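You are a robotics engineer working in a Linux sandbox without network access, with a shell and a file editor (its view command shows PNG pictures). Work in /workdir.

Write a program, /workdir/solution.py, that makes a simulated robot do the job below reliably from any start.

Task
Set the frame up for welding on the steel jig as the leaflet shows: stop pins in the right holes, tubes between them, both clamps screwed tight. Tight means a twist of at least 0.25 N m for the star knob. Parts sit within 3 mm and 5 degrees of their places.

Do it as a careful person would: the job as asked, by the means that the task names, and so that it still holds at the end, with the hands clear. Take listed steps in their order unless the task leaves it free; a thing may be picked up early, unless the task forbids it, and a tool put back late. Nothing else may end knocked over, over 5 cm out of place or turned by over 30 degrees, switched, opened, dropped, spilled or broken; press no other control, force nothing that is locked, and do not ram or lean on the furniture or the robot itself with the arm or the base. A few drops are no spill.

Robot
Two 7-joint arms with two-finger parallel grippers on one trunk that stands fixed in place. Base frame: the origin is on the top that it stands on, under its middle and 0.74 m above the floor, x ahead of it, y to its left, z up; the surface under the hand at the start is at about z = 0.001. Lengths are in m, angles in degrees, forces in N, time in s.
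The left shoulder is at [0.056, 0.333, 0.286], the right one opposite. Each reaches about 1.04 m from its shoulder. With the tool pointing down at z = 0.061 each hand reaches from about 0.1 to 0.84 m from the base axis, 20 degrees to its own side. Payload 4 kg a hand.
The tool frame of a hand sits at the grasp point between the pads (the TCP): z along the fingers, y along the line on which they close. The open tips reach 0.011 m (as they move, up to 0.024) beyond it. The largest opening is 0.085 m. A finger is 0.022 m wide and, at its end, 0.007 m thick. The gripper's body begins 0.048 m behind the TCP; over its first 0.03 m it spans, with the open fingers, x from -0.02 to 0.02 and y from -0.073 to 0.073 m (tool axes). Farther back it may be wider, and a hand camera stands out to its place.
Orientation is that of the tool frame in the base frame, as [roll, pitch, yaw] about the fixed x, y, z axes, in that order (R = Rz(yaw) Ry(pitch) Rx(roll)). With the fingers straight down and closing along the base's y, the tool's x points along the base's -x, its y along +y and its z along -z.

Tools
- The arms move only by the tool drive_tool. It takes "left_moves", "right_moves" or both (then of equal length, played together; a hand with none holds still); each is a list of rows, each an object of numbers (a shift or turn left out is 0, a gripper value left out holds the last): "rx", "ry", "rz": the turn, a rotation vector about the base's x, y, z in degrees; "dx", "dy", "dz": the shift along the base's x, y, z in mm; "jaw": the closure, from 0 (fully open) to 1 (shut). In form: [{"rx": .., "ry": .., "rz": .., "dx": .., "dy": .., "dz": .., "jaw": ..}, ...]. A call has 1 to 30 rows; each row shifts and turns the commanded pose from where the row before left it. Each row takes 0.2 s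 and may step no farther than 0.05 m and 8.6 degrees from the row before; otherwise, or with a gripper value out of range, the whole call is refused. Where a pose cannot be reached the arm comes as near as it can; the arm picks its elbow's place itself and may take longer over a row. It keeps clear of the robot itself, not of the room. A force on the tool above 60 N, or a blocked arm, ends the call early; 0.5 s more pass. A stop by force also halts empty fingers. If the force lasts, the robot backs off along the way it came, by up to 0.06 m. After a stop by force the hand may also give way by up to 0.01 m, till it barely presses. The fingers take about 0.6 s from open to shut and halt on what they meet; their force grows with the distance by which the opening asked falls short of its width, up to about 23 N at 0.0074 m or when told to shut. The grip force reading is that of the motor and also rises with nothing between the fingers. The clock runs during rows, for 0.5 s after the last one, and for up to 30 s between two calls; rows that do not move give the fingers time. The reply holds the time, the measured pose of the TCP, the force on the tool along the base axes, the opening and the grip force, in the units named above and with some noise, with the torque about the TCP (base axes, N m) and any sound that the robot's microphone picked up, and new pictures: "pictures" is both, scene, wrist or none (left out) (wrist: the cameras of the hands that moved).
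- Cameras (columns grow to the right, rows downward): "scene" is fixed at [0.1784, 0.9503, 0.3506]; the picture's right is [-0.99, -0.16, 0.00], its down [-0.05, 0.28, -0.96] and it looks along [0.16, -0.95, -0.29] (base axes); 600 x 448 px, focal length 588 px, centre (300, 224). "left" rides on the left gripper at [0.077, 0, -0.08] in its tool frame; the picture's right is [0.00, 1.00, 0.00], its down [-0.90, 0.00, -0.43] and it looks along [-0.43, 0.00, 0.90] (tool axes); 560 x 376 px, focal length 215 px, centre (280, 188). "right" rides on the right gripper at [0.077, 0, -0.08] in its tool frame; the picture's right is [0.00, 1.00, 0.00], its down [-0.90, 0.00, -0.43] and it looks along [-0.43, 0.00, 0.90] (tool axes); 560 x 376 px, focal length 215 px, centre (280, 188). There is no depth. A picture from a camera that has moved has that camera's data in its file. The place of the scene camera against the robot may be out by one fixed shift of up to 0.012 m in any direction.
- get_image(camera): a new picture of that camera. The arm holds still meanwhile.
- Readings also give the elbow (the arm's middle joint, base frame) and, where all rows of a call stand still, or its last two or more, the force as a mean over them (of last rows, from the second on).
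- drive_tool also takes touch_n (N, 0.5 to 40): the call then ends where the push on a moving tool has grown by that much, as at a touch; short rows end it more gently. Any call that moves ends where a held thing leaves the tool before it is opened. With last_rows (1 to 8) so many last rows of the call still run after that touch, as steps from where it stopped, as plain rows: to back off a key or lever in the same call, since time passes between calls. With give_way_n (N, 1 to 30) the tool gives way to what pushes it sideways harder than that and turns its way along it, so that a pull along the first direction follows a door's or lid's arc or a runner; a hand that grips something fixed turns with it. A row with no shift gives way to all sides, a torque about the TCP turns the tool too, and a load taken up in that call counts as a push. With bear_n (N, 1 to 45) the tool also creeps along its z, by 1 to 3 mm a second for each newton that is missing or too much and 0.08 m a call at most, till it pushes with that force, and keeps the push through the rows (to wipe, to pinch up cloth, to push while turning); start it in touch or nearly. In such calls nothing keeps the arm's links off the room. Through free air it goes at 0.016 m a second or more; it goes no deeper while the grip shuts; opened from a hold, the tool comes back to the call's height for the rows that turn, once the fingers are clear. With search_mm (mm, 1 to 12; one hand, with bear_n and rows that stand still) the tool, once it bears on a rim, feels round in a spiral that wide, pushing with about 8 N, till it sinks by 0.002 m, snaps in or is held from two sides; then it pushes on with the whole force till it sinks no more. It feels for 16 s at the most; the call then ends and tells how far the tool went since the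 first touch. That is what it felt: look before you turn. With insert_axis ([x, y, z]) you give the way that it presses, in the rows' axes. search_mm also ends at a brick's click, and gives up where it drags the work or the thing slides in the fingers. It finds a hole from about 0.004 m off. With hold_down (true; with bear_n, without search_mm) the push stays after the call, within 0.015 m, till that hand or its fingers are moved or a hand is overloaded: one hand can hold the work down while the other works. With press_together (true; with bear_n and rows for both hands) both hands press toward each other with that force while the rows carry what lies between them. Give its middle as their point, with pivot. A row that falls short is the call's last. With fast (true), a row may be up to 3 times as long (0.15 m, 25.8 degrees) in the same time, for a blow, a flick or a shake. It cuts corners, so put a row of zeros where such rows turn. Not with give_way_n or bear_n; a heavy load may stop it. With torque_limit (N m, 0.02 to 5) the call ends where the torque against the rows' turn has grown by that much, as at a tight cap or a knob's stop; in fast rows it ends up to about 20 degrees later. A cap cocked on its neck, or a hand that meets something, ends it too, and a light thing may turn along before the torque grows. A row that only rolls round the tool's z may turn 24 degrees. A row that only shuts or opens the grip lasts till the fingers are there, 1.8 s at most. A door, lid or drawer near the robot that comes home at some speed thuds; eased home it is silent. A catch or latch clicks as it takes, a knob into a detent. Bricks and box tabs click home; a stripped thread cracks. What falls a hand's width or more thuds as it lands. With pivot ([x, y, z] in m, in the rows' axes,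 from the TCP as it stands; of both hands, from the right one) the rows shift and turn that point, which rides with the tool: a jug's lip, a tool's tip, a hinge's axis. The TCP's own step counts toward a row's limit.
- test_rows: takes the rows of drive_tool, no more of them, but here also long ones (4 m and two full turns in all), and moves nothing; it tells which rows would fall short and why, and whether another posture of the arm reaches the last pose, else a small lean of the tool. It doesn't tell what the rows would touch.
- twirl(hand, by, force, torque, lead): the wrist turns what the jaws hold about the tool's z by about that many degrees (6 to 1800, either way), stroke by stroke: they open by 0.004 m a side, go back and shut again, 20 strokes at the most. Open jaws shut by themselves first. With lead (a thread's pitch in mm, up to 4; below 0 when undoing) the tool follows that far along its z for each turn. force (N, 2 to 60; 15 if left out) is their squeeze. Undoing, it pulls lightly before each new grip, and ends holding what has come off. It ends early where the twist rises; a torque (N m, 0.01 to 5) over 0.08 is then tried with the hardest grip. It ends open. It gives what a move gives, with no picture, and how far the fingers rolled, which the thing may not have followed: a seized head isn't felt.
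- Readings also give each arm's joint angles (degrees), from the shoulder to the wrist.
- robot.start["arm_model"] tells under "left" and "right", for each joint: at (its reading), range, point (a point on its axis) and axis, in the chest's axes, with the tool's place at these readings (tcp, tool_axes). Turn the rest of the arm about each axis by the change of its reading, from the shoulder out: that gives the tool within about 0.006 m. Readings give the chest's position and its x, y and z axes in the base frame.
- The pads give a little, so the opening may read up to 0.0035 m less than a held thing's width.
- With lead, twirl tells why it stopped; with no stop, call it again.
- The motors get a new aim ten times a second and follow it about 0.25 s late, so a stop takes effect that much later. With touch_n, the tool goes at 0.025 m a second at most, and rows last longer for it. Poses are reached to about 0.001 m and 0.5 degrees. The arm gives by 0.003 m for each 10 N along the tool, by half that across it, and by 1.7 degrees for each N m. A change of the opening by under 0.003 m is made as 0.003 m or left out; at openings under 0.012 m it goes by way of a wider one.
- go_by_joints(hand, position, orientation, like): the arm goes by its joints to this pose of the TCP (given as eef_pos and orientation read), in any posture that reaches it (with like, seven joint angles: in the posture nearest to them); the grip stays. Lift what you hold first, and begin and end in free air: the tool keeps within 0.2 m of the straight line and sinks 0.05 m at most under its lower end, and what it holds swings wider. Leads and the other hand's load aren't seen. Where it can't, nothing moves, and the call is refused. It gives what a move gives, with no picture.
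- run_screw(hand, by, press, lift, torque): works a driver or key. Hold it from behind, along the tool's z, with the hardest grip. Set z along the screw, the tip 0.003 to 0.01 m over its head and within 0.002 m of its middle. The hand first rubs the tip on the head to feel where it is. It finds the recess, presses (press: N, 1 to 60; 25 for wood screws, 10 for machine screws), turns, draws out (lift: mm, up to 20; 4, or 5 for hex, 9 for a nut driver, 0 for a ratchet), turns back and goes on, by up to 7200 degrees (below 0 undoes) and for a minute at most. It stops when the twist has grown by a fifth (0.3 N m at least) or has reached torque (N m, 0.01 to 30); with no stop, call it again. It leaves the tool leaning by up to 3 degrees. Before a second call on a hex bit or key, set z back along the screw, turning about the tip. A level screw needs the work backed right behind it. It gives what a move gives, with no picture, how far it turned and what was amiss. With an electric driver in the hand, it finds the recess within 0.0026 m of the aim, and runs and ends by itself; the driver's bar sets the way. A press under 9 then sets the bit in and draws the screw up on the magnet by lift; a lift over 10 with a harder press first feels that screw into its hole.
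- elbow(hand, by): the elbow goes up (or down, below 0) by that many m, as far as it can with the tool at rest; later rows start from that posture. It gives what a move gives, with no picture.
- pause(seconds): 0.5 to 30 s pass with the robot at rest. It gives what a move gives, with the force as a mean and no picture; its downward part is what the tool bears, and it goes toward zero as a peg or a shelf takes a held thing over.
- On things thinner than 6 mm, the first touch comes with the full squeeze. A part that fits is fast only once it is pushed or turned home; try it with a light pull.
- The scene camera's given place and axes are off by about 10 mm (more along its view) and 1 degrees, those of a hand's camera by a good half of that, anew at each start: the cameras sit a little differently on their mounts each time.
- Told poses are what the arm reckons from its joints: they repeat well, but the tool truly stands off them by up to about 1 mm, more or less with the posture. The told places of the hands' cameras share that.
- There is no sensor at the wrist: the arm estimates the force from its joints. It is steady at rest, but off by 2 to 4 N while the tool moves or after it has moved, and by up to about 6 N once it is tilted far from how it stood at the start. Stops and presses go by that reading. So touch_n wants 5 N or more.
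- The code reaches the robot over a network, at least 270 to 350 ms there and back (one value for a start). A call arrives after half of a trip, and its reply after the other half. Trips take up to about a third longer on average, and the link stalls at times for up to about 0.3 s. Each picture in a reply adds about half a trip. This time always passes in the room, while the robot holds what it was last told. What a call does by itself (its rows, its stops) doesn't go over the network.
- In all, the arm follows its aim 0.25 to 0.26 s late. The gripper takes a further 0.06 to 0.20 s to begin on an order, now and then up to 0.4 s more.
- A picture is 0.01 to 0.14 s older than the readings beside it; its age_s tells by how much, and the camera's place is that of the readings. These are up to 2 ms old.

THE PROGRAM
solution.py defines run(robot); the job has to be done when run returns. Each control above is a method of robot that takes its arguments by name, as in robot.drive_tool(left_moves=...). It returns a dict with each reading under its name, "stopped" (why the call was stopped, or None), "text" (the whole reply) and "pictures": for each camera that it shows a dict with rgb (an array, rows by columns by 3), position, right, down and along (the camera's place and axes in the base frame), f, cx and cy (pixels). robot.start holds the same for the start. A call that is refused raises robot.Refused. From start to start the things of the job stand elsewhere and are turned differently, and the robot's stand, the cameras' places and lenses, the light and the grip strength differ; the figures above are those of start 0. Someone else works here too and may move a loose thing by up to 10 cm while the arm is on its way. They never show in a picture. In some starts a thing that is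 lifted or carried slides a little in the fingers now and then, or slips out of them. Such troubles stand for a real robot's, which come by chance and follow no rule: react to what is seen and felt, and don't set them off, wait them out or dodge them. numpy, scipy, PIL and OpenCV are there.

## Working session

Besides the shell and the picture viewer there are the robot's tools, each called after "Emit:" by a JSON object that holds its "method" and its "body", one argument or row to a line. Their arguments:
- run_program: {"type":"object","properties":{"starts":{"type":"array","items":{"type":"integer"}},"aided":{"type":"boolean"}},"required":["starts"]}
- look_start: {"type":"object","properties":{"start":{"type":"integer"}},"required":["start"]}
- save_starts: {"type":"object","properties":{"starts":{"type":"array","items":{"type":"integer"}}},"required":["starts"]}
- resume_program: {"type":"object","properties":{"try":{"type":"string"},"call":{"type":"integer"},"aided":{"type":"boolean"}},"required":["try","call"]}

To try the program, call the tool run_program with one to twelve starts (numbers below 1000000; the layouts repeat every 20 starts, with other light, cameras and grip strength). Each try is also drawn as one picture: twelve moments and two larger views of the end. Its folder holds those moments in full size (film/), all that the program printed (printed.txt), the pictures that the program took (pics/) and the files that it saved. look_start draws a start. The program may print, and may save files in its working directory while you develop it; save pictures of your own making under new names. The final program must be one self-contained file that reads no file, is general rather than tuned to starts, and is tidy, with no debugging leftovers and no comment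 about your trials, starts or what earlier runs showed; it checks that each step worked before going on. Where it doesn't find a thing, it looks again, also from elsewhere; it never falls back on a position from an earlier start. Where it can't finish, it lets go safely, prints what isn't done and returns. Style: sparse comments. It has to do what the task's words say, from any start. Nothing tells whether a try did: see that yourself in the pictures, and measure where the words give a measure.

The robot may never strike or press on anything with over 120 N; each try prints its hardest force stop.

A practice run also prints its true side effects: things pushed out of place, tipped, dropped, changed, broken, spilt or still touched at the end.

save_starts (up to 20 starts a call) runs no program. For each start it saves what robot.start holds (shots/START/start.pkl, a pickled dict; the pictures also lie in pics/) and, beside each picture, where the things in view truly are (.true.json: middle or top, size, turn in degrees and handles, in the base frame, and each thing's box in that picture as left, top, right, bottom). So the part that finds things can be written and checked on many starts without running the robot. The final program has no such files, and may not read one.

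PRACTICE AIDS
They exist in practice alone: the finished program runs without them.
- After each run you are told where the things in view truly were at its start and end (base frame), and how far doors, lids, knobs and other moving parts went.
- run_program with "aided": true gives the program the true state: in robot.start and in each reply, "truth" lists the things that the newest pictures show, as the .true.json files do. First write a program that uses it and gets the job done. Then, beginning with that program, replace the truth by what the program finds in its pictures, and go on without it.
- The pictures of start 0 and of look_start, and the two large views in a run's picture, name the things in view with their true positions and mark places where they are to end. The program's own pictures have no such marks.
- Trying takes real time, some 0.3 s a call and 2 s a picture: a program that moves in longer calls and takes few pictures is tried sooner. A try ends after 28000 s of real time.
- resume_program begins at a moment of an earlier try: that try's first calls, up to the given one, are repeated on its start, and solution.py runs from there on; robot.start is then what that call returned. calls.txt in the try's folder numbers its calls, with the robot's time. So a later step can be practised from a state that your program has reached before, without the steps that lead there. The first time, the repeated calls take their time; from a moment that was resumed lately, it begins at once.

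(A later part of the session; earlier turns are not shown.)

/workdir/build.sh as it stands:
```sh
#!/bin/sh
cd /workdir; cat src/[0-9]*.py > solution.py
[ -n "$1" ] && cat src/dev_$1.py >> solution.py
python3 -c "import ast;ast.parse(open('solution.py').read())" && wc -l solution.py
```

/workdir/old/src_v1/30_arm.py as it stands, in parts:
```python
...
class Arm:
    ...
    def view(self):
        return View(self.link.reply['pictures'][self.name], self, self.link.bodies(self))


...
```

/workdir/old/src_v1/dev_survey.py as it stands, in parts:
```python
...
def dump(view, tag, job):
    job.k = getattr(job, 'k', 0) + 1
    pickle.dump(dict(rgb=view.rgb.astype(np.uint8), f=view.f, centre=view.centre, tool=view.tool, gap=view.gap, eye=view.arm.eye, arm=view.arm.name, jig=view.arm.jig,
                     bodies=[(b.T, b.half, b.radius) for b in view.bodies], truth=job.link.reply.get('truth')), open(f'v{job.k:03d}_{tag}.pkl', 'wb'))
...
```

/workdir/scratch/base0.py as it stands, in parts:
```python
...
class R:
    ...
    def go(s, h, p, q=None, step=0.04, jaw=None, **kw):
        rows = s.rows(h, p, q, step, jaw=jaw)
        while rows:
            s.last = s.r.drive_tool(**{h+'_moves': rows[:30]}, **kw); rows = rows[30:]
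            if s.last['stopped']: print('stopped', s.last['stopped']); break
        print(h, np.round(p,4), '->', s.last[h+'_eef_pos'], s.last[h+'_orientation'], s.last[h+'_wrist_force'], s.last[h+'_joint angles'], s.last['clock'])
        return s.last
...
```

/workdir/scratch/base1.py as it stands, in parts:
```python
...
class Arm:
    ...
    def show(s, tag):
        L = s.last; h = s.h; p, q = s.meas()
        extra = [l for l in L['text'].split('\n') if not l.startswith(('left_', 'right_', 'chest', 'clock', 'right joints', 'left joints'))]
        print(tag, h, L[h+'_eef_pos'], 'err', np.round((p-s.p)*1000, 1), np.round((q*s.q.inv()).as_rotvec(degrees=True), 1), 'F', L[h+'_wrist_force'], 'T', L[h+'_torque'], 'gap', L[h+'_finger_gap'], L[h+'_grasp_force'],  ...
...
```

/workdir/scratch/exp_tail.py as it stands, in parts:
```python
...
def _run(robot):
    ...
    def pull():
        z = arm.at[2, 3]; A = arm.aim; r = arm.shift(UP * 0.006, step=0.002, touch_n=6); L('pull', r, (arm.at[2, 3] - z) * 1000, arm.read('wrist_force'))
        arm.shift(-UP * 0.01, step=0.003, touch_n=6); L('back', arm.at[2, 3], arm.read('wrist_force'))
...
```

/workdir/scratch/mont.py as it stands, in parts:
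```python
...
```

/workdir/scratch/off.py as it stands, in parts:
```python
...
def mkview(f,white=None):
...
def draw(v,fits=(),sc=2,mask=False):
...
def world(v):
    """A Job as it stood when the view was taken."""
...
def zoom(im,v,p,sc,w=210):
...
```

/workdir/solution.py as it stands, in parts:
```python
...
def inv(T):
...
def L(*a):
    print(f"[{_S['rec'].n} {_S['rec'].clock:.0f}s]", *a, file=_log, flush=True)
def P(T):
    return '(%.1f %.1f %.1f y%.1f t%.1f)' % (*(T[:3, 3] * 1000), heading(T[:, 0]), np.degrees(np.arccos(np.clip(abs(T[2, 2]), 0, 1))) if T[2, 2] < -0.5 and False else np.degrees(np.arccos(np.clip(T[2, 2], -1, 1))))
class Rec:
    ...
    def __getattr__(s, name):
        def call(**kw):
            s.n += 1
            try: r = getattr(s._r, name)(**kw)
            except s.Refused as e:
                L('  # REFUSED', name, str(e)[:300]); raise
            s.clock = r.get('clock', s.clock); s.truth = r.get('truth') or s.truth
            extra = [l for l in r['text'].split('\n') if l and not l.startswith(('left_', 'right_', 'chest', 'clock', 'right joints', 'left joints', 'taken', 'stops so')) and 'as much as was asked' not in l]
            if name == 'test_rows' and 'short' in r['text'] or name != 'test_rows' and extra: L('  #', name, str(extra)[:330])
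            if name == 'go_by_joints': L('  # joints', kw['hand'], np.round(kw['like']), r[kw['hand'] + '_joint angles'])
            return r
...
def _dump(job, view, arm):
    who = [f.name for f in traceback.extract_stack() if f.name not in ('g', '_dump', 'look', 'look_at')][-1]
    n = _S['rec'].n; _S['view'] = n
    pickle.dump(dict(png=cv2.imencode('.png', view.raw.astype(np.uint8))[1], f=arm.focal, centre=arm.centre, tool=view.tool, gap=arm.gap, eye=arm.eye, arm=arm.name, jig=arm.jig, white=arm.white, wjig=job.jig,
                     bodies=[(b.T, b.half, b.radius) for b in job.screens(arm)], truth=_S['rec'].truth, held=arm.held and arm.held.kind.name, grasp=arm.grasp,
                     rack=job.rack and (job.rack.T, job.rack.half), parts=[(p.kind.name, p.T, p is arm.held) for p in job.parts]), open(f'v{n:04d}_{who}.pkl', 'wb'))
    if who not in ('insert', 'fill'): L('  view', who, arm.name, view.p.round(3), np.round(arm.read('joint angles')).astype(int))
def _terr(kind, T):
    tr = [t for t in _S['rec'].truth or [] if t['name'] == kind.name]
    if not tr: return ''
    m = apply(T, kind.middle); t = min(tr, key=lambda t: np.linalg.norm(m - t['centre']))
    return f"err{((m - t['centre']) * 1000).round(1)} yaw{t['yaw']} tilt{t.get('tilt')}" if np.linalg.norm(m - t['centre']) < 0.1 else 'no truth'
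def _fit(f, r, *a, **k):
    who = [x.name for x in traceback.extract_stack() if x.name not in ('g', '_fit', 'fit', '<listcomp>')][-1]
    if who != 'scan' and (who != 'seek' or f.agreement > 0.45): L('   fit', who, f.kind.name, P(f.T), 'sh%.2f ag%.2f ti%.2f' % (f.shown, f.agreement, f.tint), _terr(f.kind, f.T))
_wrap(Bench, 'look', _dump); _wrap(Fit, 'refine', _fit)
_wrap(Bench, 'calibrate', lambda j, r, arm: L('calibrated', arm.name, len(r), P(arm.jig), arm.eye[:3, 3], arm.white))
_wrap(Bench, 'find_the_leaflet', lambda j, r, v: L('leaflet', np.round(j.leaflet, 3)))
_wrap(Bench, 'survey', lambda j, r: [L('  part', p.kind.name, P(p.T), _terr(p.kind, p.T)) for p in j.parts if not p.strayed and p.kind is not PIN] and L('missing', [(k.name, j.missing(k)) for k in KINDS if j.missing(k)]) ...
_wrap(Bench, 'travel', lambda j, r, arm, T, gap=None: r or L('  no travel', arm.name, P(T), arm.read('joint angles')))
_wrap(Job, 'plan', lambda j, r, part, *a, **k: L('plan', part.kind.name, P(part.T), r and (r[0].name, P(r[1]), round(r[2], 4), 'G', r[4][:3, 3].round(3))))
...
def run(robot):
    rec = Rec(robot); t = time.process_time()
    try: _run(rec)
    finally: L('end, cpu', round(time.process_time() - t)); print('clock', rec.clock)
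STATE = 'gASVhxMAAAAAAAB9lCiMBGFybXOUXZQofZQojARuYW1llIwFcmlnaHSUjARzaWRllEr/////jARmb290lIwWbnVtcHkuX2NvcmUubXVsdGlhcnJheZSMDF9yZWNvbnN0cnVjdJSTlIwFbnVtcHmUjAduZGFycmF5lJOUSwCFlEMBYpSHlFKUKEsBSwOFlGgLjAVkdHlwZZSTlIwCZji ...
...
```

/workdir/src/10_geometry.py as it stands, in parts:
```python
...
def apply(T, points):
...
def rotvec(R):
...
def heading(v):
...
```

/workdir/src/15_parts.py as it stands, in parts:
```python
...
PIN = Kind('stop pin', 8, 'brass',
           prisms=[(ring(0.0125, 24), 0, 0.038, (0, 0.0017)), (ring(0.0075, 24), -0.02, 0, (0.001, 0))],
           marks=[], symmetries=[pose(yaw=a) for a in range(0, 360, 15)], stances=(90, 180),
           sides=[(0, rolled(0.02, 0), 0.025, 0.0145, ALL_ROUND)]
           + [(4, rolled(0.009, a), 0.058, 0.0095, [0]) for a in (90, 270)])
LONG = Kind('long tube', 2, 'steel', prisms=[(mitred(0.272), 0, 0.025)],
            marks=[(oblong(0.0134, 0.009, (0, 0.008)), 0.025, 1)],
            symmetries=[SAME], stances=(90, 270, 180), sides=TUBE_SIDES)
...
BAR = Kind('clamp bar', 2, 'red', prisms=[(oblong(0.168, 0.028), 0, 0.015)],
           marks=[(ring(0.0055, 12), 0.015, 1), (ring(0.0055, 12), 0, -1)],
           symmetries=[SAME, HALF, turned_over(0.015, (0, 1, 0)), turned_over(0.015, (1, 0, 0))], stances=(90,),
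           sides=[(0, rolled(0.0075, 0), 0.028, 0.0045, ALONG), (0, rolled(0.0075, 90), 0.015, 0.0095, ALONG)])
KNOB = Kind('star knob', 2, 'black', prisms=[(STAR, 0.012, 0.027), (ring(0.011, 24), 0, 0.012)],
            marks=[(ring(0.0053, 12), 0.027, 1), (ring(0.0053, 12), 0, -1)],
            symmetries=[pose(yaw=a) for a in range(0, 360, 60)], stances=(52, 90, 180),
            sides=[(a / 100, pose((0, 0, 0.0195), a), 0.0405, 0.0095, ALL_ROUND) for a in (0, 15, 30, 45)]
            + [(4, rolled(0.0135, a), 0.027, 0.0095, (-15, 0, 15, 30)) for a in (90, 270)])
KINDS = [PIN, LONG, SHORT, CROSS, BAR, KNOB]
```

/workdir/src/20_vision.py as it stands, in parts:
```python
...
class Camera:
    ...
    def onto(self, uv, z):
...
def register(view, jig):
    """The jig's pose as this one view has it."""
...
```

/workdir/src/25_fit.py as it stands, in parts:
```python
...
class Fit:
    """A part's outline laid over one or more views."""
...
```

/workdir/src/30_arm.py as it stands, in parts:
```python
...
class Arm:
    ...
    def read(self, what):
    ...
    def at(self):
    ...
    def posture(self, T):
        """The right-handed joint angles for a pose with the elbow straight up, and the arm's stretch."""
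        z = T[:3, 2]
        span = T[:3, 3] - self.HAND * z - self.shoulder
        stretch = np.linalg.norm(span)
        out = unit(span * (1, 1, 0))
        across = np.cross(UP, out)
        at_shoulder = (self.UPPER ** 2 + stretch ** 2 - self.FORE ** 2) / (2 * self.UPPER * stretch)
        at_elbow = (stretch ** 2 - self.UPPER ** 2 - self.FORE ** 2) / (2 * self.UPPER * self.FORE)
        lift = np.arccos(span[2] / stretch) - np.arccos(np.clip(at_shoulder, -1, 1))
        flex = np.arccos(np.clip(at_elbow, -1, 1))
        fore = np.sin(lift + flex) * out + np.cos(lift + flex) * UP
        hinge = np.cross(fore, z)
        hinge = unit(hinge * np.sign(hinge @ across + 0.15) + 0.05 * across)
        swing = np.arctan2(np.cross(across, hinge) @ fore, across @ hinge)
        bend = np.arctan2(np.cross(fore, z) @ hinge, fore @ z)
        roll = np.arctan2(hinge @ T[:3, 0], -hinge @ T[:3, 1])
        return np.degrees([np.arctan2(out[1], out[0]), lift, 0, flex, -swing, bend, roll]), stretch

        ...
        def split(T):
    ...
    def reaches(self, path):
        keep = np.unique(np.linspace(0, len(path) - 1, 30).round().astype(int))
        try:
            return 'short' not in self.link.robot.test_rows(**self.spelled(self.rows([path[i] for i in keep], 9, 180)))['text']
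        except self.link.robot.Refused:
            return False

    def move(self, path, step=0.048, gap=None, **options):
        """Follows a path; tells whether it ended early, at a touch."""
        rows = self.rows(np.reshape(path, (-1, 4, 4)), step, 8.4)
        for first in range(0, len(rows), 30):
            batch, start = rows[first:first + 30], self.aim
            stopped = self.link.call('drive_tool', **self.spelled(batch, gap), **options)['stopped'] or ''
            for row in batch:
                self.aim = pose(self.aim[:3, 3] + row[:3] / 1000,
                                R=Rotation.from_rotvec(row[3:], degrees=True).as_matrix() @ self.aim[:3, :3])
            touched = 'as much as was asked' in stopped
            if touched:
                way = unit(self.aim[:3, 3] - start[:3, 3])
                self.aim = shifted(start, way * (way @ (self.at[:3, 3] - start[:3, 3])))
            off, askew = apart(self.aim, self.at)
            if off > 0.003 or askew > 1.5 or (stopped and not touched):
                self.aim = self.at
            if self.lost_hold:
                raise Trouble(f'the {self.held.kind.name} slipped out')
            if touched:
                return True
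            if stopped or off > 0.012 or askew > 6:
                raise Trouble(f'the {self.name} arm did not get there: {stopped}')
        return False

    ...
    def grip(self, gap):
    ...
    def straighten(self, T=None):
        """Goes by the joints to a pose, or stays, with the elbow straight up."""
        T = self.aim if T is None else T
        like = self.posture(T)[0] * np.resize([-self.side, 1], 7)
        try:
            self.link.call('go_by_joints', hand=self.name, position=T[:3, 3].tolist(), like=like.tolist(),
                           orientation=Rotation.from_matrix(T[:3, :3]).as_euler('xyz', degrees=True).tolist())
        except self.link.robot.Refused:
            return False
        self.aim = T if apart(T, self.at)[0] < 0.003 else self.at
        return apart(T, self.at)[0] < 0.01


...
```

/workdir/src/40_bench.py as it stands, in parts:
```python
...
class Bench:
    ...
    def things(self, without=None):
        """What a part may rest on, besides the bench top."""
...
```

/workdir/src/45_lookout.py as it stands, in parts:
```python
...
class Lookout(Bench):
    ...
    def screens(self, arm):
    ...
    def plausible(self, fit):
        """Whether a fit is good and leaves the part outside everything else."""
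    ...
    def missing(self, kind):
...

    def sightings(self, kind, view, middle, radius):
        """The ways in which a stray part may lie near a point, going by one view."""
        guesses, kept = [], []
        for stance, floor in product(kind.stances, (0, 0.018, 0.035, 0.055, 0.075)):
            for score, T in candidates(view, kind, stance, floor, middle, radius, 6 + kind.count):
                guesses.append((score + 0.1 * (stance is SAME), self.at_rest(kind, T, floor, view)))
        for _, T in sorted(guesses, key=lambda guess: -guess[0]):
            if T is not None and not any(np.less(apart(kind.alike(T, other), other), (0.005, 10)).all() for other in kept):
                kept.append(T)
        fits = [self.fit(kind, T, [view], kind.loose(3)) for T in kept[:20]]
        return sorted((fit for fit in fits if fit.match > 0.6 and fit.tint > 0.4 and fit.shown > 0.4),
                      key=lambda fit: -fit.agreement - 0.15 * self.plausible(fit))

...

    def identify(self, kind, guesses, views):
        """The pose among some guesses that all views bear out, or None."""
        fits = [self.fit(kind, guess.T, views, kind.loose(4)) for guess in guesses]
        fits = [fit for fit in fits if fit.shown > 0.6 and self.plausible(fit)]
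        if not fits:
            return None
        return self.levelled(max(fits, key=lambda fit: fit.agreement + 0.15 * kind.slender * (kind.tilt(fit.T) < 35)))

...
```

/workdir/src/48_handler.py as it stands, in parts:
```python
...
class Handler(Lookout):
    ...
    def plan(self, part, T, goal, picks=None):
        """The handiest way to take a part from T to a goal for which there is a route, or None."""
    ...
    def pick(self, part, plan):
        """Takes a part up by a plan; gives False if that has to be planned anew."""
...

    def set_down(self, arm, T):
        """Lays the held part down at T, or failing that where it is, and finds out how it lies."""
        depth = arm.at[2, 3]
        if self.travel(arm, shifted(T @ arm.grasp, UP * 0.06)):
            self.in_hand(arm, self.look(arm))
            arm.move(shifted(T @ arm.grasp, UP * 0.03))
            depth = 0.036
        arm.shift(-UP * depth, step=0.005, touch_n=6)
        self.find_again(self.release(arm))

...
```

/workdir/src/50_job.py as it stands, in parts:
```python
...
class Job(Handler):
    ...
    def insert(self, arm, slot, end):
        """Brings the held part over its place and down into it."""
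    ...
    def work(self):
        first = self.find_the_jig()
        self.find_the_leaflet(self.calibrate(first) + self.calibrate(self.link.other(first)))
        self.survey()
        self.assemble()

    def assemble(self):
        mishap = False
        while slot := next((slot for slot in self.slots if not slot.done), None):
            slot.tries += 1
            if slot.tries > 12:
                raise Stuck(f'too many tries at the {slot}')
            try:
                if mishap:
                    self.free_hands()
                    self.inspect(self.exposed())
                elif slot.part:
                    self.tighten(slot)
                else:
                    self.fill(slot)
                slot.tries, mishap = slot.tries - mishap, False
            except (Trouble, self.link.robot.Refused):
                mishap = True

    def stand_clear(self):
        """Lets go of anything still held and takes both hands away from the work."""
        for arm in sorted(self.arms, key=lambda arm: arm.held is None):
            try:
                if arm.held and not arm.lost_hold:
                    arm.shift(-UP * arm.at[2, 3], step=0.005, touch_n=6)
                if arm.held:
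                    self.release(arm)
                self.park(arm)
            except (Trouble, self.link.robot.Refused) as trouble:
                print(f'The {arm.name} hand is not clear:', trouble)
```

```bash
cd /workdir && cat > src/dev_log.py <<'EOF'


import pickle, time, traceback
np.set_printoptions(precision=4, suppress=True, linewidth=200)
_log = open('log.txt', 'w'); _S = {}
def L(*a):
    print(f"[{_S['rec'].n} {_S['rec'].clock:.0f}s]", *a, file=_log, flush=True)
def P(T):
    if T is None: return 'None'
    return '(%.1f %.1f %.1f y%.1f t%.1f)' % (*(T[:3, 3] * 1000), heading(T[:, 0]), np.degrees(np.arccos(np.clip(T[2, 2], -1, 1))))
class Rec:
    def __init__(s, robot):
        s._r = robot; s.start = robot.start; s.Refused = robot.Refused; s.n = 0; s.clock = 0; _S['rec'] = s; s.truth = None
    def __getattr__(s, name):
        def call(**kw):
            s.n += 1
            try: r = getattr(s._r, name)(**kw)
            except s.Refused as e:
                L('  # REFUSED', name, str(e)[:300]); raise
            s.clock = r.get('clock', s.clock); s.truth = r.get('truth') or s.truth
            extra = [l for l in r['text'].split('\n') if l and not l.startswith(('left_', 'right_', 'chest', 'clock', 'right joints', 'left joints', 'taken', 'stops so')) and 'as much as was asked' not in l]
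            if name == 'test_rows' and 'short' in r['text'] or name not in ('test_rows', 'go_by_joints') and extra: L('  #', name, str(extra)[:300])
            if name == 'go_by_joints': L('  # joints', kw['hand'], np.round(kw['like']), r[kw['hand'] + '_joint angles'], r['stopped'])
            return r
        return call
def _wrap(cls, name, after, before=None):
    f = getattr(cls, name)
    def g(self, *a, **k):
        if before: before(self, *a, **k)
        try: r = f(self, *a, **k)
        except (Trouble, Stuck) as t:
            if not getattr(t, 'said', 0): L('TROUBLE in', name, ':', t); t.said = 1; _S.setdefault('troubles', []).append(f"{_S['rec'].n}:{str(t)[:60]}")
            raise
        after(self, r, *a, **k); return r
    setattr(cls, name, g)
def _who(*skip):
    return [f.name for f in traceback.extract_stack() if f.name not in ('g', '_who', '<listcomp>', '<lambda>', '<genexpr>') + skip][-1]
def _dump(job, view, arm):
    who = _who('_dump', 'look', 'look_at')
    n = _S['rec'].n; _S['view'] = n
    pickle.dump(dict(png=cv2.imencode('.png', view.raw.astype(np.uint8))[1], f=arm.focal, centre=arm.centre, tool=view.tool, gap=arm.gap, eye=arm.eye, arm=arm.name, jig=arm.jig, white=arm.white, wjig=job.jig,
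                     bodies=[(b.T, b.half, b.radius) for b in job.screens(arm)], truth=_S['rec'].truth, held=arm.held and arm.held.kind.name, grasp=arm.grasp, leaflet=job.leaflet, bare=np.packbits(job.bare),
                     slots=[s.part and job.parts.index(s.part) if s.part in job.parts else None for s in job.slots],
                     rack=job.rack and (job.rack.T, job.rack.half), parts=[(p.kind.name, p.T, p is arm.held) for p in job.parts]), open(f'v{n:04d}_{who}.pkl', 'wb'))
    if who not in ('insert', 'place'): L('  view', who, arm.name, view.p.round(3), np.round(arm.read('joint angles')).astype(int))
def _terr(kind, T):
    tr = [t for t in _S['rec'].truth or [] if t['name'] == kind.name]
    if not tr: return ''
    m = apply(T, kind.middle); t = min(tr, key=lambda t: np.linalg.norm(m - t['centre']))
    return f"err{((m - t['centre']) * 1000).round(1)} yaw{t['yaw']} tilt{t.get('tilt')}" if np.linalg.norm(m - t['centre']) < 0.1 else 'no truth'
def _fit(f, r, *a, **k):
    who = _who('_fit', 'fit')
    if who not in ('scan', 'sightings') and (who != 'identify' or f.agreement > 0.55) and not (who == 'measure' and f.good and f.agreement > 0.8):
        L('   fit', who, f.kind.name, P(f.T), 'sh%.2f m%.2f ag%.2f ti%.2f' % (f.shown, f.match, f.agreement, f.tint), _terr(f.kind, f.T))
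_wrap(Lookout, 'look', _dump); _wrap(Fit, 'refine', _fit)
_wrap(Lookout, 'calibrate', lambda j, r, arm: L('calibrated', arm.name, len(r), P(arm.jig), arm.eye[:3, 3], arm.white))
_wrap(Lookout, 'find_the_leaflet', lambda j, r, v: L('leaflet', np.round(j.leaflet, 3)))
_wrap(Lookout, 'survey', lambda j, r: [L('  part', p.kind.name, P(p.T), _terr(p.kind, p.T)) for p in j.parts if not p.strayed and p.kind is not PIN] and L('missing', [(k.name, j.missing(k)) for k in KINDS if j.missing(k)]))
_wrap(Bench, 'travel', lambda j, r, arm, T, gap=None: r or L('  no travel', arm.name, P(T), arm.read('joint angles')))
def _plan(r): return r and (r.arm.name, 'pick', P(r.pick.T), 'drop', P(r.drop.T), 'gap', round(r.pick.gap, 4), 'cost', round(r.cost, 1), 'G', r.grip.T[:3, 3].round(3))
_wrap(Handler, 'plan', lambda j, r, part, *a, **k: _who() != 'detour' and L('plan', part.kind.name, P(part.T), _plan(r)))
_wrap(Handler, 'detour', lambda j, r, part, *a, **k: L('DETOUR', part.kind.name, P(part.T), _plan(r)))
_wrap(Handler, 'pick', lambda j, r, part, plan: L('pick', r, 'gap', plan.arm.gap, plan.arm.read('wrist_force')))
_wrap(Lookout, 'in_hand', lambda j, r, arm, v: L('  in hand', r, P(inv(arm.grasp)), 'jig', P(inv(arm.jig) @ register(v, arm.jig))))
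_wrap(Lookout, 'seek', lambda j, r, kind, near: L('SEEK', kind.name, near.round(3), r and (P(r.T), _terr(kind, r.T))))
_wrap(Lookout, 'sightings', lambda j, r, kind, *a: L('  sightings', len(r), [(P(f.T), round(f.agreement, 2)) for f in r[:2]]))
def _home(a, r, T, h): _S['seat'] = T; L('  homed', ((a.at[:3, 3] - T[:3, 3]) * 1000).round(1), rotvec(a.at[:3, :3] @ T[:3, :3].T).round(2), np.round(a.read('joint angles')).astype(int))
_wrap(Arm, 'home_in', _home)
def _shift(a, r, by, **o):
    if 'touch_n' in o and a.held and 'seat' in _S: L('  down', r, ((a.at[:3, 3] - _S['seat'][:3, 3]) * 1000).round(1), a.read('wrist_force'))
_wrap(Arm, 'shift', _shift)
def _state(j):
    pass
_wrap(Job, 'inspect', lambda j, r, slots, *a: L('INSPECT', [(s.kind.name[:5], P(inv(s.nominal) @ s.found) if s.part else 'OUT') for s in slots]))
_wrap(Job, 'tighten', lambda j, r, slot: L('TIGHT', slot, slot.tight, P(slot.found)))
_wrap(Job, 'fill', lambda *a, **k: None, lambda j, slot: L('==', slot, 'try', slot.tries, 'cpu', round(time.process_time())))
for _n in ('insert', 'place', 'free_hands', 'set_down', 'take', 'work', 'stand_clear'): _wrap(Job, _n, lambda *a, **k: None)
_run = run
def run(robot):
    rec = Rec(robot); t = time.process_time()
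    try: _run(rec)
    except Exception: L(traceback.format_exc()); raise
    finally: L('end, cpu', round(time.process_time() - t)); print('clock', rec.clock, 'calls', rec.n, _S.get('troubles'))
EOF
./build.sh log; ls runs; ls runs/009_start0 | head -80; nproc; free -g
```

```text
1727 solution.py
002_start0
003_start0
004_start0
005_start0
006_start0
007_start0
007_start1
007_start6
007_start9
008_start1
008_start2
009_start0
009_start1
009_start2
010_start2
calls.txt
film
film.png
log.txt
pics
printed.txt
solution.py
v0010_find_the_jig.pkl
v0013_calibrate.pkl
v0016_calibrate.pkl
v0020_calibrate.pkl
v0023_calibrate.pkl
v0026_calibrate.pkl
v0034_calibrate.pkl
v0037_calibrate.pkl
v0041_calibrate.pkl
v0044_calibrate.pkl
v0048_calibrate.pkl
v0052_survey.pkl
v0055_survey.pkl
v0063_survey.pkl
v0067_pick.pkl
v0074_insert.pkl
v0082_fill.pkl
v0085_pick.pkl
v0092_insert.pkl
v0100_fill.pkl
v0103_pick.pkl
v0110_insert.pkl
v0118_fill.pkl
v0126_pick.pkl
v0133_insert.pkl
v0141_fill.pkl
v0146_pick.pkl
v0153_insert.pkl
v0161_fill.pkl
v0164_pick.pkl
v0171_insert.pkl
v0179_fill.pkl
v0183_pick.pkl
v0194_seek.pkl
v0197_pick.pkl
v0204_insert.pkl
v0212_fill.pkl
v0215_pick.pkl
v0222_insert.pkl
v0227_fill.pkl
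v0233_pick.pkl
v0240_insert.pkl
v0250_fill.pkl
v0253_pick.pkl
v0263_seek.pkl
v0266_pick.pkl
v0274_insert.pkl
v0282_fill.pkl
v0285_pick.pkl
v0292_insert.pkl
v0300_fill.pkl
v0303_seek.pkl
v0306_pick.pkl
v0313_insert.pkl
v0321_fill.pkl
v0328_pick.pkl
v0338_seek.pkl
v0342_seek.pkl
v0345_seek.pkl
v0348_survey.pkl
v0354_survey.pkl
v0362_survey.pkl
v0365_survey.pkl
v0373_survey.pkl
v0379_survey.pkl
v0382_survey.pkl
v0386_survey.pkl
v0391_survey.pkl
v0394_survey.pkl
v0400_survey.pkl
v0406_survey.pkl
v0413_survey.pkl
v0416_survey.pkl
2
               total        used        free      shared  buff/cache   available
Mem:               3           0           3           0           0           3
Swap:              0           0           0
```

```bash
cd /workdir && cat > scratch/t7.py <<'EOF'
import sys; sys.path.insert(0,'/workdir/scratch')
from off import *
def P(T): return '(%.1f %.1f %.1f y%.1f t%.1f)' % (*(T[:3, 3] * 1000), heading(T[:, 0]), np.degrees(np.arccos(np.clip(T[2, 2], -1, 1))))
ims=[]
for run,ns,kind in (('009_start0',('0338','0342'),BAR),('009_start0',('0342','0345'),BAR),('009_start0',('0263',),LONG),('009_start0',('0194',),PIN),('009_start2',('0494','0497'),KNOB)):
    vs=[mkview(f'runs/{run}/v{n}_seek.pkl') for n in ns]; j=world(vs[0])
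    tr=[t for t in vs[0].d['truth'] if t['name']==kind.name]
    print(run,ns,kind.name,[(t['centre'],t['yaw'],t.get('tilt')) for t in tr if kind is not PIN], j.missing(kind))
    mid=vs[0].onto(np.array([280.,188]),0.02)
    t0=time.time(); g=j.sightings(kind,vs[0],mid,0.18); print(' sight',round(time.time()-t0,1),[(P(f.T),round(f.agreement,2),j.plausible(f)) for f in g[:4]])
    if not g: continue
    t0=time.time(); T=j.identify(kind,g[:8],vs); print(' ident',round(time.time()-t0,1),T is not None and (P(T),apply(T,kind.middle)))
    if T is not None:
        for v in vs: ims.append(zoom(draw(v,[(Fit(kind,T,vs,j.things()),(255,0,0))],3),v,apply(T,kind.middle),3,300))
import PIL.Image
rows=[np.hstack((ims+[ims[0]*0]*8)[i:i+4]) for i in (0,4)]
PIL.Image.fromarray(np.vstack(rows)).resize((1600,800)).save('scratch/t7.png')
EOF
python3 scratch/t7.py
```

```text
009_start0 ('0338', '0342') clamp bar [([0.345, 0.035, 0.064], 88.0, 15), ([0.21, -0.37, 0.008], -120.0, 0)] 1
 sight 1.9 [('(346.8 32.6 59.5 y87.3 t11.6)', np.float64(0.98), np.True_), ('(339.4 -28.4 60.6 y86.1 t8.9)', np.float64(0.35), np.False_)]
 ident 0.3 ('(346.3 31.8 56.8 y87.9 t14.6)', array([0.346, 0.034, 0.064]))
009_start0 ('0342', '0345') clamp bar [([0.345, 0.035, 0.064], 88.0, 15), ([0.21, -0.37, 0.008], -120.0, 0)] 1
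 sight 2.3 [('(346.2 31.0 55.2 y88.1 t15.4)', np.float64(0.88), np.True_), ('(346.2 34.0 67.1 y85.9 t95.0)', np.float64(0.36), np.False_)]
 ident 0.2 ('(346.0 30.6 54.8 y88.0 t15.3)', array([0.346, 0.033, 0.062]))
009_start0 ('0263',) long tube [([0.298, 0.222, 0.013], -172.0, 0), ([0.456, 0.004, 0.048], 90.0, 0)] 1
 sight 5.9 [('(298.1 221.4 1.5 y-171.9 t1.1)', np.float64(1.0), np.True_), ('(298.1 222.1 27.0 y8.0 t179.5)', np.float64(1.0), np.True_), ('(300.1 235.6 18.0 y-172.1 t93.4)', np.float64(0.84), np.True_), ('(365.8 244.6 16.3 y8.3 t91.0)', np.float64(0.74), np.True_)]
 ident 0.4 ('(298.2 220.1 1.5 y-171.9 t4.2)', array([0.298, 0.221, 0.014]))
009_start0 ('0194',) stop pin [] 1
 sight 3.7 [('(412.9 365.0 24.6 y15.3 t0.4)', np.float64(0.98), np.True_), ('(406.5 377.1 29.1 y33.8 t66.0)', np.float64(0.44), np.False_), ('(416.3 357.6 70.7 y-0.1 t172.7)', np.float64(0.36), np.False_), ('(416.1 359.1 47.9 y-141.0 t142.6)', np.float64(0.32), np.False_)]
 ident 0.2 ('(408.7 377.9 21.4 y16.8 t18.7)', array([0.41 , 0.375, 0.03 ]))
009_start2 ('0494', '0497') star knob [([0.157, 0.285, 0.014], 156.0, 0)] 1
 sight 4.8 [('(368.4 -79.3 49.4 y13.8 t1.4)', np.float64(0.63), np.True_), ('(372.6 -71.6 50.0 y-43.7 t26.7)', np.float64(0.58), np.False_), ('(399.4 -178.7 96.9 y-178.4 t117.4)', np.float64(0.58), np.False_), ('(384.3 -85.3 38.9 y-107.9 t30.9)', np.float64(0.53), np.False_)]
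 ident 0.7 ('(372.7 -78.3 47.7 y12.6 t11.1)', array([ 0.37 , -0.079,  0.061]))
```

View /workdir/scratch/t7.png

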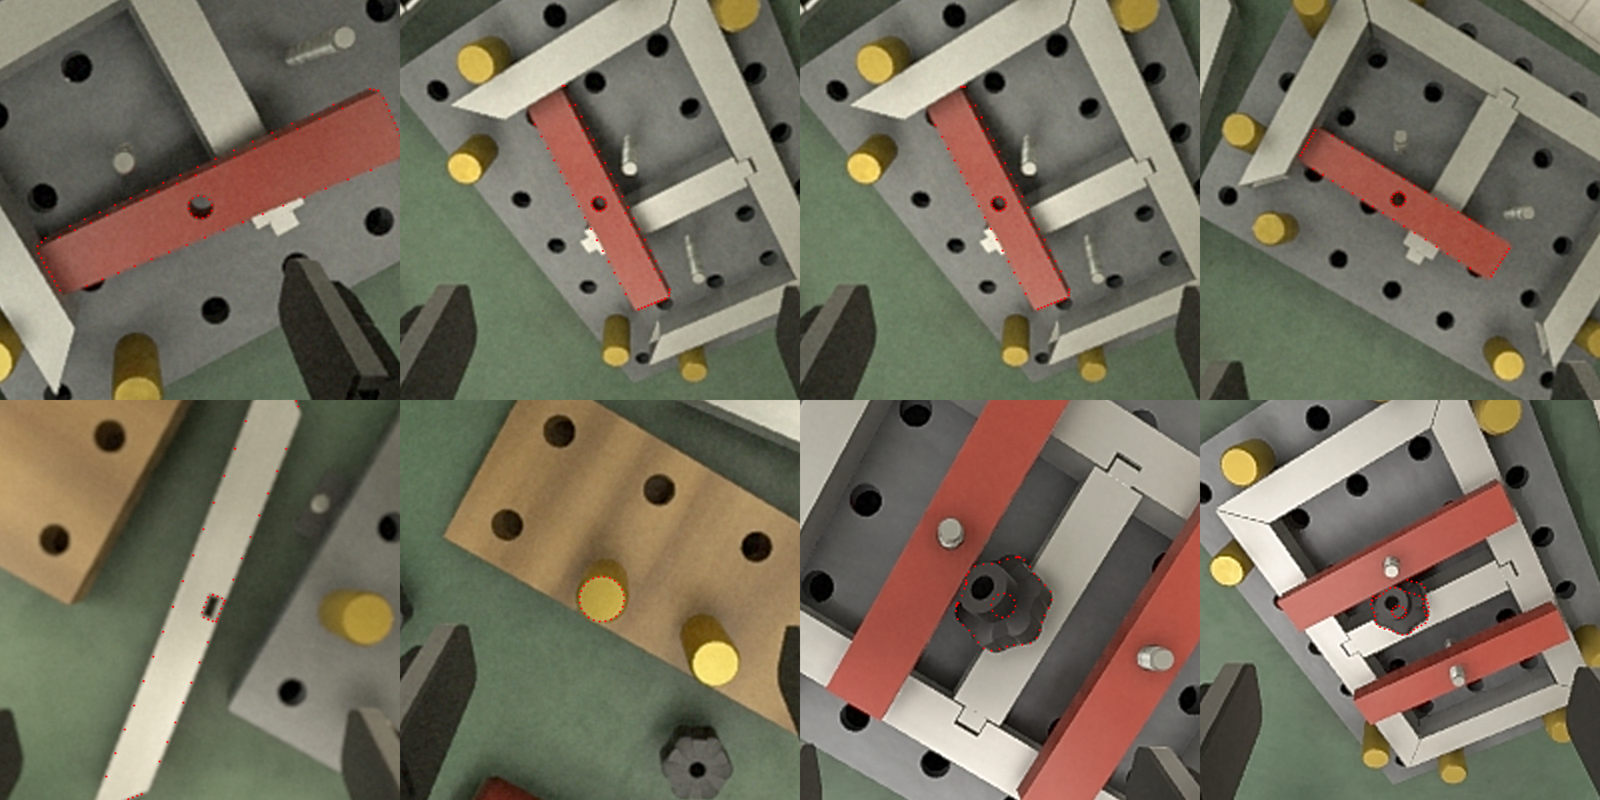

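Emit:
{"method": "run_program", "body": {
  "starts": [0,1,2,3,4,5],
  "aided": true
}}

```text
start 0: the program ran to its end; ended at 1577 s after 643 calls; force stops 0; side effects: none; picture: runs/011_start0/film.png
truly, at the start (base frame, m): stop pin middle [0.288, 0.364, 0.035], turned -90.0 degrees; stop pin middle [0.35, 0.364, 0.035], turned -90.0 degrees; stop pin middle [0.412, 0.364, 0.035], turned -90.0 degrees; stop pin middle [0.474, 0.364, 0.035], turned -90.0 degrees; stop pin middle [0.288, 0.306, 0.035], turned -90.0 degrees; stop pin middle [0.35, 0.306, 0.035], turned -90.0 degrees; stop pin middle [0.412, 0.306, 0.035], turned -90.0 degrees; stop pin middle [0.474, 0.306, 0.035], turned -90.0 degrees; long tube middle [0.296, 0.225, 0.013], turned -172.0 degrees; short tube middle [0.409, -0.299, 0.013], turned 1.0 degrees; long tube middle [0.438, -0.215, 0.013], turned 13.0 degrees; short tube middle [0.427, -0.349, 0.013], turned 3.0 degrees; cross tube middle [0.442, -0.425, 0.013], turned -62.0 degrees; clamp bar middle [0.187, -0.166, 0.008], turned 108.0 degrees; clamp bar middle [0.21, -0.37, 0.008], turned -120.0 degrees; star knob middle [0.518, 0.448, 0.014], turned 143.0 degrees
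truly, at the end (base frame, m): stop pin middle [0.281, 0.105, 0.044], turned -140.0 degrees; stop pin middle [0.331, 0.155, 0.044], turned -130.0 degrees; stop pin middle [0.431, 0.155, 0.044], turned -115.0 degrees; stop pin middle [0.481, 0.105, 0.044], turned -119.0 degrees; stop pin middle [0.281, -0.094, 0.044], turned -104.0 degrees; stop pin middle [0.331, -0.145, 0.044], turned -139.0 degrees; long tube middle [0.116, 0.167, 0.013], turned 89.0 degrees; short tube middle [0.382, 0.13, 0.048], turned 180.0 degrees; long tube middle [0.456, 0.005, 0.048], turned 90.0 degrees; short tube middle [0.505, -0.281, 0.013], turned 30.0 degrees; cross tube middle [0.442, -0.425, 0.013], turned -62.0 degrees; clamp bar middle [0.187, -0.166, 0.008], turned 108.0 degrees; clamp bar middle [0.21, -0.37, 0.008], turned -120.0 degrees; star knob middle [0.518, 0.448, 0.014], turned 143.0 degrees; star knob middle [0.311, 0.434, 0.014], turned 147.0 degrees; guard nut middle [0.251, 0.685, 0.01], turned -90.0 degrees
Stopped: too many tries at the long tube at x = -74 mm, y = 0 mm on the jig
Not done: long tube at x = -74 mm, y = 0 mm on the jig
Not done: short tube at x = 0 mm, y = -124 mm on the jig
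Not done: cross tube at x = 0 mm, y = 0 mm on the jig
Not done: clamp bar at x = 0 mm, y = 50 mm on the jig
Not done: clamp bar at x = 0 mm, y = -50 mm on the jig
Not done: star knob at x = 0 mm, y = 50 mm on the jig
Not done: star knob at x = 0 mm, y = -50 mm on the jig
clock 1577.3 calls 643 ['371:the short tube at x = 0 mm, y = -124 mm on the jig does not ', '520:the long tube is not where it was', '574:the long tube slipped out', '640:too many tries at the long tube at x = -74 mm, y = 0 mm on t']

start 1: the program ran to its end; ended at 1329 s after 484 calls; force stops 0; side effects: none; picture: runs/011_start1/film.png
truly, at the start (base frame, m): stop pin middle [0.288, 0.464, 0.035], turned -90.0 degrees; stop pin middle [0.35, 0.464, 0.035], turned -90.0 degrees; stop pin middle [0.412, 0.464, 0.035], turned -90.0 degrees; stop pin middle [0.474, 0.464, 0.035], turned -90.0 degrees; stop pin middle [0.288, 0.406, 0.035], turned -90.0 degrees; stop pin middle [0.35, 0.406, 0.035], turned -90.0 degrees; stop pin middle [0.412, 0.406, 0.035], turned -90.0 degrees; stop pin middle [0.474, 0.406, 0.035], turned -90.0 degrees; long tube middle [0.395, 0.331, 0.013], turned 180.0 degrees; short tube middle [0.471, -0.197, 0.013], turned -1.0 degrees; long tube middle [0.389, -0.125, 0.013], turned 1.0 degrees; short tube middle [0.446, -0.253, 0.013], turned -3.0 degrees; cross tube middle [0.495, -0.312, 0.013], turned 79.0 degrees; clamp bar middle [0.142, -0.143, 0.008], turned 8.0 degrees; clamp bar middle [0.247, -0.314, 0.008], turned 30.0 degrees; star knob middle [0.49, 0.565, 0.014], turned -48.0 degrees
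truly, at the end (base frame, m): stop pin middle [0.281, 0.205, 0.044], turned -152.0 degrees; stop pin middle [0.331, 0.256, 0.044], turned -127.0 degrees; stop pin middle [0.431, 0.256, 0.044], turned -125.0 degrees; stop pin middle [0.481, 0.205, 0.044], turned -124.0 degrees; stop pin middle [0.281, 0.006, 0.044], turned -164.0 degrees; stop pin middle [0.331, -0.045, 0.044], turned -159.0 degrees; stop pin middle [0.431, -0.045, 0.044], turned -141.0 degrees; stop pin middle [0.481, 0.005, 0.044], turned -133.0 degrees; long tube middle [0.456, 0.107, 0.047], turned 90.0 degrees; short tube middle [0.382, 0.231, 0.048], turned -180.0 degrees; long tube middle [0.306, 0.106, 0.048], turned -90.0 degrees; short tube middle [0.38, -0.017, 0.048], turned 0.0 degrees; cross tube middle [0.381, 0.107, 0.048], turned 90.0 degrees; clamp bar middle [0.381, 0.155, 0.067], turned 0.0 degrees; clamp bar middle [0.38, 0.055, 0.067], turned 0.0 degrees; star knob middle [0.381, 0.055, 0.088], turned -170.0 degrees
clock 1328.4 calls 484 None

start 2: the program ran to its end; ended at 1276 s after 437 calls; force stops 0; side effects: none; picture: runs/011_start2/film.png
truly, at the start (base frame, m): stop pin middle [0.288, 0.264, 0.035], turned -90.0 degrees; stop pin middle [0.35, 0.264, 0.035], turned -90.0 degrees; stop pin middle [0.412, 0.264, 0.035], turned -90.0 degrees; stop pin middle [0.474, 0.264, 0.035], turned -90.0 degrees; stop pin middle [0.288, 0.206, 0.035], turned -90.0 degrees; stop pin middle [0.35, 0.206, 0.035], turned -90.0 degrees; stop pin middle [0.412, 0.206, 0.035], turned -90.0 degrees; stop pin middle [0.474, 0.206, 0.035], turned -90.0 degrees; long tube middle [0.386, 0.141, 0.013], turned -177.0 degrees; short tube middle [0.506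, -0.383, 0.013], turned 1.0 degrees; long tube middle [0.369, -0.316, 0.013], turned 0.0 degrees; short tube middle [0.434, -0.444, 0.013], turned 8.0 degrees; cross tube middle [0.534, -0.519, 0.013], turned -92.0 degrees; clamp bar middle [0.274, -0.469, 0.008], turned 74.0 degrees; clamp bar middle [0.204, -0.43, 0.008], turned 89.0 degrees; star knob middle [0.563, 0.232, 0.014], turned -41.0 degrees
truly, at the end (base frame, m): stop pin middle [0.281, 0.005, 0.044], turned -132.0 degrees; stop pin middle [0.331, 0.055, 0.044], turned -118.0 degrees; stop pin middle [0.481, 0.005, 0.044], turned -117.0 degrees; stop pin middle [0.281, -0.195, 0.044], turned -134.0 degrees; stop pin middle [0.331, -0.245, 0.044], turned -135.0 degrees; stop pin middle [0.431, -0.245, 0.044], turned -128.0 degrees; stop pin middle [0.481, -0.195, 0.044], turned -119.0 degrees; long tube middle [0.306, -0.095, 0.047], turned -90.0 degrees; short tube middle [0.382, 0.029, 0.048], turned -180.0 degrees; long tube middle [0.456, -0.095, 0.048], turned 90.0 degrees; short tube middle [0.38, -0.219, 0.048], turned 0.0 degrees; cross tube middle [0.38, -0.095, 0.048], turned -90.0 degrees; clamp bar middle [0.38, -0.145, 0.067], turned -180.0 degrees; clamp bar middle [0.381, -0.044, 0.067], turned -180.0 degrees; star knob middle [0.381, -0.145, 0.088], turned 60.0 degrees; star knob middle [0.381, -0.045, 0.088], turned -104.0 degrees
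clock 1275.7 calls 437 None

start 3: the program ran to its end; ended at 1515 s after 539 calls; force stops 0; side effects: none; picture: runs/011_start3/film.png
truly, at the start (base frame, m): stop pin middle [0.288, 0.364, 0.035], turned -90.0 degrees; stop pin middle [0.35, 0.364, 0.035], turned -90.0 degrees; stop pin middle [0.412, 0.364, 0.035], turned -90.0 degrees; stop pin middle [0.474, 0.364, 0.035], turned -90.0 degrees; stop pin middle [0.288, 0.306, 0.035], turned -90.0 degrees; stop pin middle [0.35, 0.306, 0.035], turned -90.0 degrees; stop pin middle [0.412, 0.306, 0.035], turned -90.0 degrees; stop pin middle [0.474, 0.306, 0.035], turned -90.0 degrees; long tube middle [0.403, 0.239, 0.013], turned 178.0 degrees; short tube middle [0.454, -0.288, 0.013], turned 4.0 degrees; long tube middle [0.376, -0.231, 0.013], turned -4.0 degrees; short tube middle [0.502, -0.35, 0.013], turned -4.0 degrees; cross tube middle [0.462, -0.444, 0.013], turned -104.0 degrees; clamp bar middle [0.115, -0.048, 0.008], turned -72.0 degrees; clamp bar middle [0.245, -0.326, 0.008], turned 3.0 degrees; star knob middle [0.64, 0.346, 0.014], turned -122.0 degrees
truly, at the end (base frame, m): stop pin middle [0.281, 0.105, 0.044], turned -147.0 degrees; stop pin middle [0.331, 0.156, 0.044], turned -126.0 degrees; stop pin middle [0.431, 0.155, 0.044], turned -116.0 degrees; stop pin middle [0.481, 0.105, 0.044], turned -129.0 degrees; stop pin middle [0.331, -0.145, 0.044], turned -139.0 degrees; stop pin middle [0.431, -0.145, 0.044], turned -141.0 degrees; stop pin middle [0.481, -0.095, 0.044], turned -141.0 degrees; long tube middle [0.456, 0.005, 0.048], turned 90.0 degrees; short tube middle [0.383, 0.13, 0.048], turned -180.0 degrees; long tube middle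 [0.306, 0.005, 0.048], turned -90.0 degrees; short tube middle [0.38, -0.119, 0.048], turned 0.0 degrees; cross tube middle [0.382, 0.006, 0.048], turned -90.0 degrees; clamp bar middle [0.382, 0.056, 0.068], turned 0.0 degrees; clamp bar middle [0.381, -0.044, 0.068], turned 0.0 degrees; star knob middle [0.64, 0.346, 0.014], turned -122.0 degrees; star knob middle [0.182, 0.339, 0.014], turned -125.0 degrees
Stopped: too many tries at the star knob at x = 0 mm, y = 50 mm on the jig
Not done: star knob at x = 0 mm, y = 50 mm on the jig
Not done: star knob at x = 0 mm, y = -50 mm on the jig
clock 1514.6 calls 539 ['109:the stop pin slipped out', '403:the star knob could not be taken', '415:the star knob could not be taken', '427:the star knob could not be taken', '439:the star knob could not be taken', '451:the star knob could not be taken', '463:the star knob could not be taken', '475:the star knob could not be taken', '487:the star knob could not be taken', '499:the star knob could not be taken', '511:the star knob could not be taken', '523:the star knob could not be taken', '535:the star knob could not be taken', '535:too many tries at the star knob at x = 0 mm, y = 50 mm on th']

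start 4: the program ran to its end; ended at 1898 s after 683 calls; force stops 0; side effects: none; picture: runs/011_start4/film.png
truly, at the start (base frame, m): stop pin middle [0.288, 0.364, 0.035], turned -90.0 degrees; stop pin middle [0.35, 0.364, 0.035], turned -90.0 degrees; stop pin middle [0.412, 0.364, 0.035], turned -90.0 degrees; stop pin middle [0.474, 0.364, 0.035], turned -90.0 degrees; stop pin middle [0.288, 0.306, 0.035], turned -90.0 degrees; stop pin middle [0.35, 0.306, 0.035], turned -90.0 degrees; stop pin middle [0.412, 0.306, 0.035], turned -90.0 degrees; stop pin middle [0.474, 0.306, 0.035], turned -90.0 degrees; long tube middle [0.373, 0.232, 0.013], turned -177.0 degrees; short tube middle [0.458, -0.294, 0.013], turned -3.0 degrees; long tube middle [0.412, -0.224, 0.013], turned 1.0 degrees; short tube middle [0.446, -0.35, 0.013], turned 1.0 degrees; cross tube middle [0.487, -0.419, 0.013], turned -67.0 degrees; clamp bar middle [0.228, -0.375, 0.008], turned -36.0 degrees; clamp bar middle [0.163, -0.108, 0.008], turned -73.0 degrees; frame leaflet middle [0.641, 0.019, 0.133], turned -92.0 degrees
truly, at the end (base frame, m): stop pin middle [0.281, 0.104, 0.044], turned -147.0 degrees; stop pin middle [0.331, 0.155, 0.044], turned -131.0 degrees; stop pin middle [0.431, 0.155, 0.044], turned -124.0 degrees; stop pin middle [0.481, 0.105, 0.044], turned -130.0 degrees; stop pin middle [0.281, -0.095, 0.044], turned -106.0 degrees; stop pin middle [0.331, -0.145, 0.044], turned -152.0 degrees; stop pin middle [0.431, -0.145, 0.044], turned -137.0 degrees; stop pin middle [0.481, -0.095, 0.044], turned -138.0 degrees; long tube middle [0.307, 0.005, 0.048], turned -90.0 degrees; short tube middle [0.381, 0.129, 0.048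], turned 180.0 degrees; long tube middle [0.456, 0.005, 0.047], turned 90.0 degrees; short tube middle [0.382, -0.119, 0.048], turned 0.0 degrees; cross tube middle [0.382, 0.005, 0.048], turned -90.0 degrees; clamp bar middle [0.382, -0.046, 0.067], turned 0.0 degrees; clamp bar middle [0.38, 0.054, 0.067], turned 0.0 degrees; star knob middle [0.381, 0.055, 0.088], turned -48.0 degrees
clock 1898.0 calls 683 ['159:the stop pin slipped out', '311:the long tube slipped out', '341:the left arm did not get there: ', '360:the long tube is not where it was']

start 5: the program ran to its end; ended at 1464 s after 620 calls; force stops 0; side effects: none; picture: runs/011_start5/film.png
truly, at the start (base frame, m): stop pin middle [0.288, 0.464, 0.035], turned -90.0 degrees; stop pin middle [0.35, 0.464, 0.035], turned -90.0 degrees; stop pin middle [0.412, 0.464, 0.035], turned -90.0 degrees; stop pin middle [0.474, 0.464, 0.035], turned -90.0 degrees; stop pin middle [0.288, 0.406, 0.035], turned -90.0 degrees; stop pin middle [0.35, 0.406, 0.035], turned -90.0 degrees; stop pin middle [0.412, 0.406, 0.035], turned -90.0 degrees; stop pin middle [0.474, 0.406, 0.035], turned -90.0 degrees; long tube middle [0.34, 0.324, 0.013], turned -178.0 degrees; short tube middle [0.355, -0.199, 0.013], turned -3.0 degrees; long tube middle [0.351, -0.133, 0.013], turned -3.0 degrees; short tube middle [0.415, -0.257, 0.013], turned -2.0 degrees; cross tube middle [0.451, -0.301, 0.013], turned -90.0 degrees; clamp bar middle [0.374, -0.359, 0.008], turned -4.0 degrees; clamp bar middle [0.132, -0.166, 0.008], turned 67.0 degrees; star knob middle [0.215, 0.234, 0.014], turned 23.0 degrees
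truly, at the end (base frame, m): stop pin middle [0.281, 0.205, 0.044], turned -148.0 degrees; stop pin middle [0.331, 0.255, 0.044], turned -130.0 degrees; stop pin middle [0.431, 0.255, 0.044], turned -116.0 degrees; stop pin middle [0.481, 0.205, 0.044], turned -131.0 degrees; stop pin middle [0.281, 0.005, 0.044], turned -168.0 degrees; stop pin middle [0.331, -0.045, 0.044], turned -152.0 degrees; stop pin middle [0.431, -0.045, 0.044], turned -142.0 degrees; stop pin middle [0.481, 0.005, 0.044], turned -133.0 degrees; long tube middle [0.455, 0.105, 0.048], turned 90.0 degrees; short tube middle [0.38, 0.228, 0.048], turned 180.0 degrees; long tube middle [0.306, 0.105, 0.047], turned -90.0 degrees; short tube middle [0.381, -0.019, 0.048], turned 0.0 degrees; cross tube middle [0.381, 0.105, 0.048], turned -89.0 degrees; clamp bar middle [0.38, 0.056, 0.068], turned 0.0 degrees; clamp bar middle [0.38, 0.155, 0.067], turned 180.0 degrees; star knob middle [0.381, 0.155, 0.088], turned -42.0 degrees
Stopped: too many tries at the star knob at x = 0 mm, y = -50 mm on the jig
Not done: star knob at x = 0 mm, y = -50 mm on the jig
clock 1463.4 calls 620 ['162:the stop pin slipped out', '232:the long tube slipped out', '464:the star knob is not where it was', '478:the star knob is not where it was', '492:the star knob is not where it was', '506:the star knob is not where it was', '520:the star knob is not where it was', '534:the star knob is not where it was', '548:the star knob is not where it was', '562:the star knob is not where it was', '576:the star knob is not where it was', '590:the star knob is not where it was', '604:the star knob is not where it was', '618:the star knob is not where it was', '618:too many tries at the star knob at x = 0 mm, y = -50 mm on t']
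```

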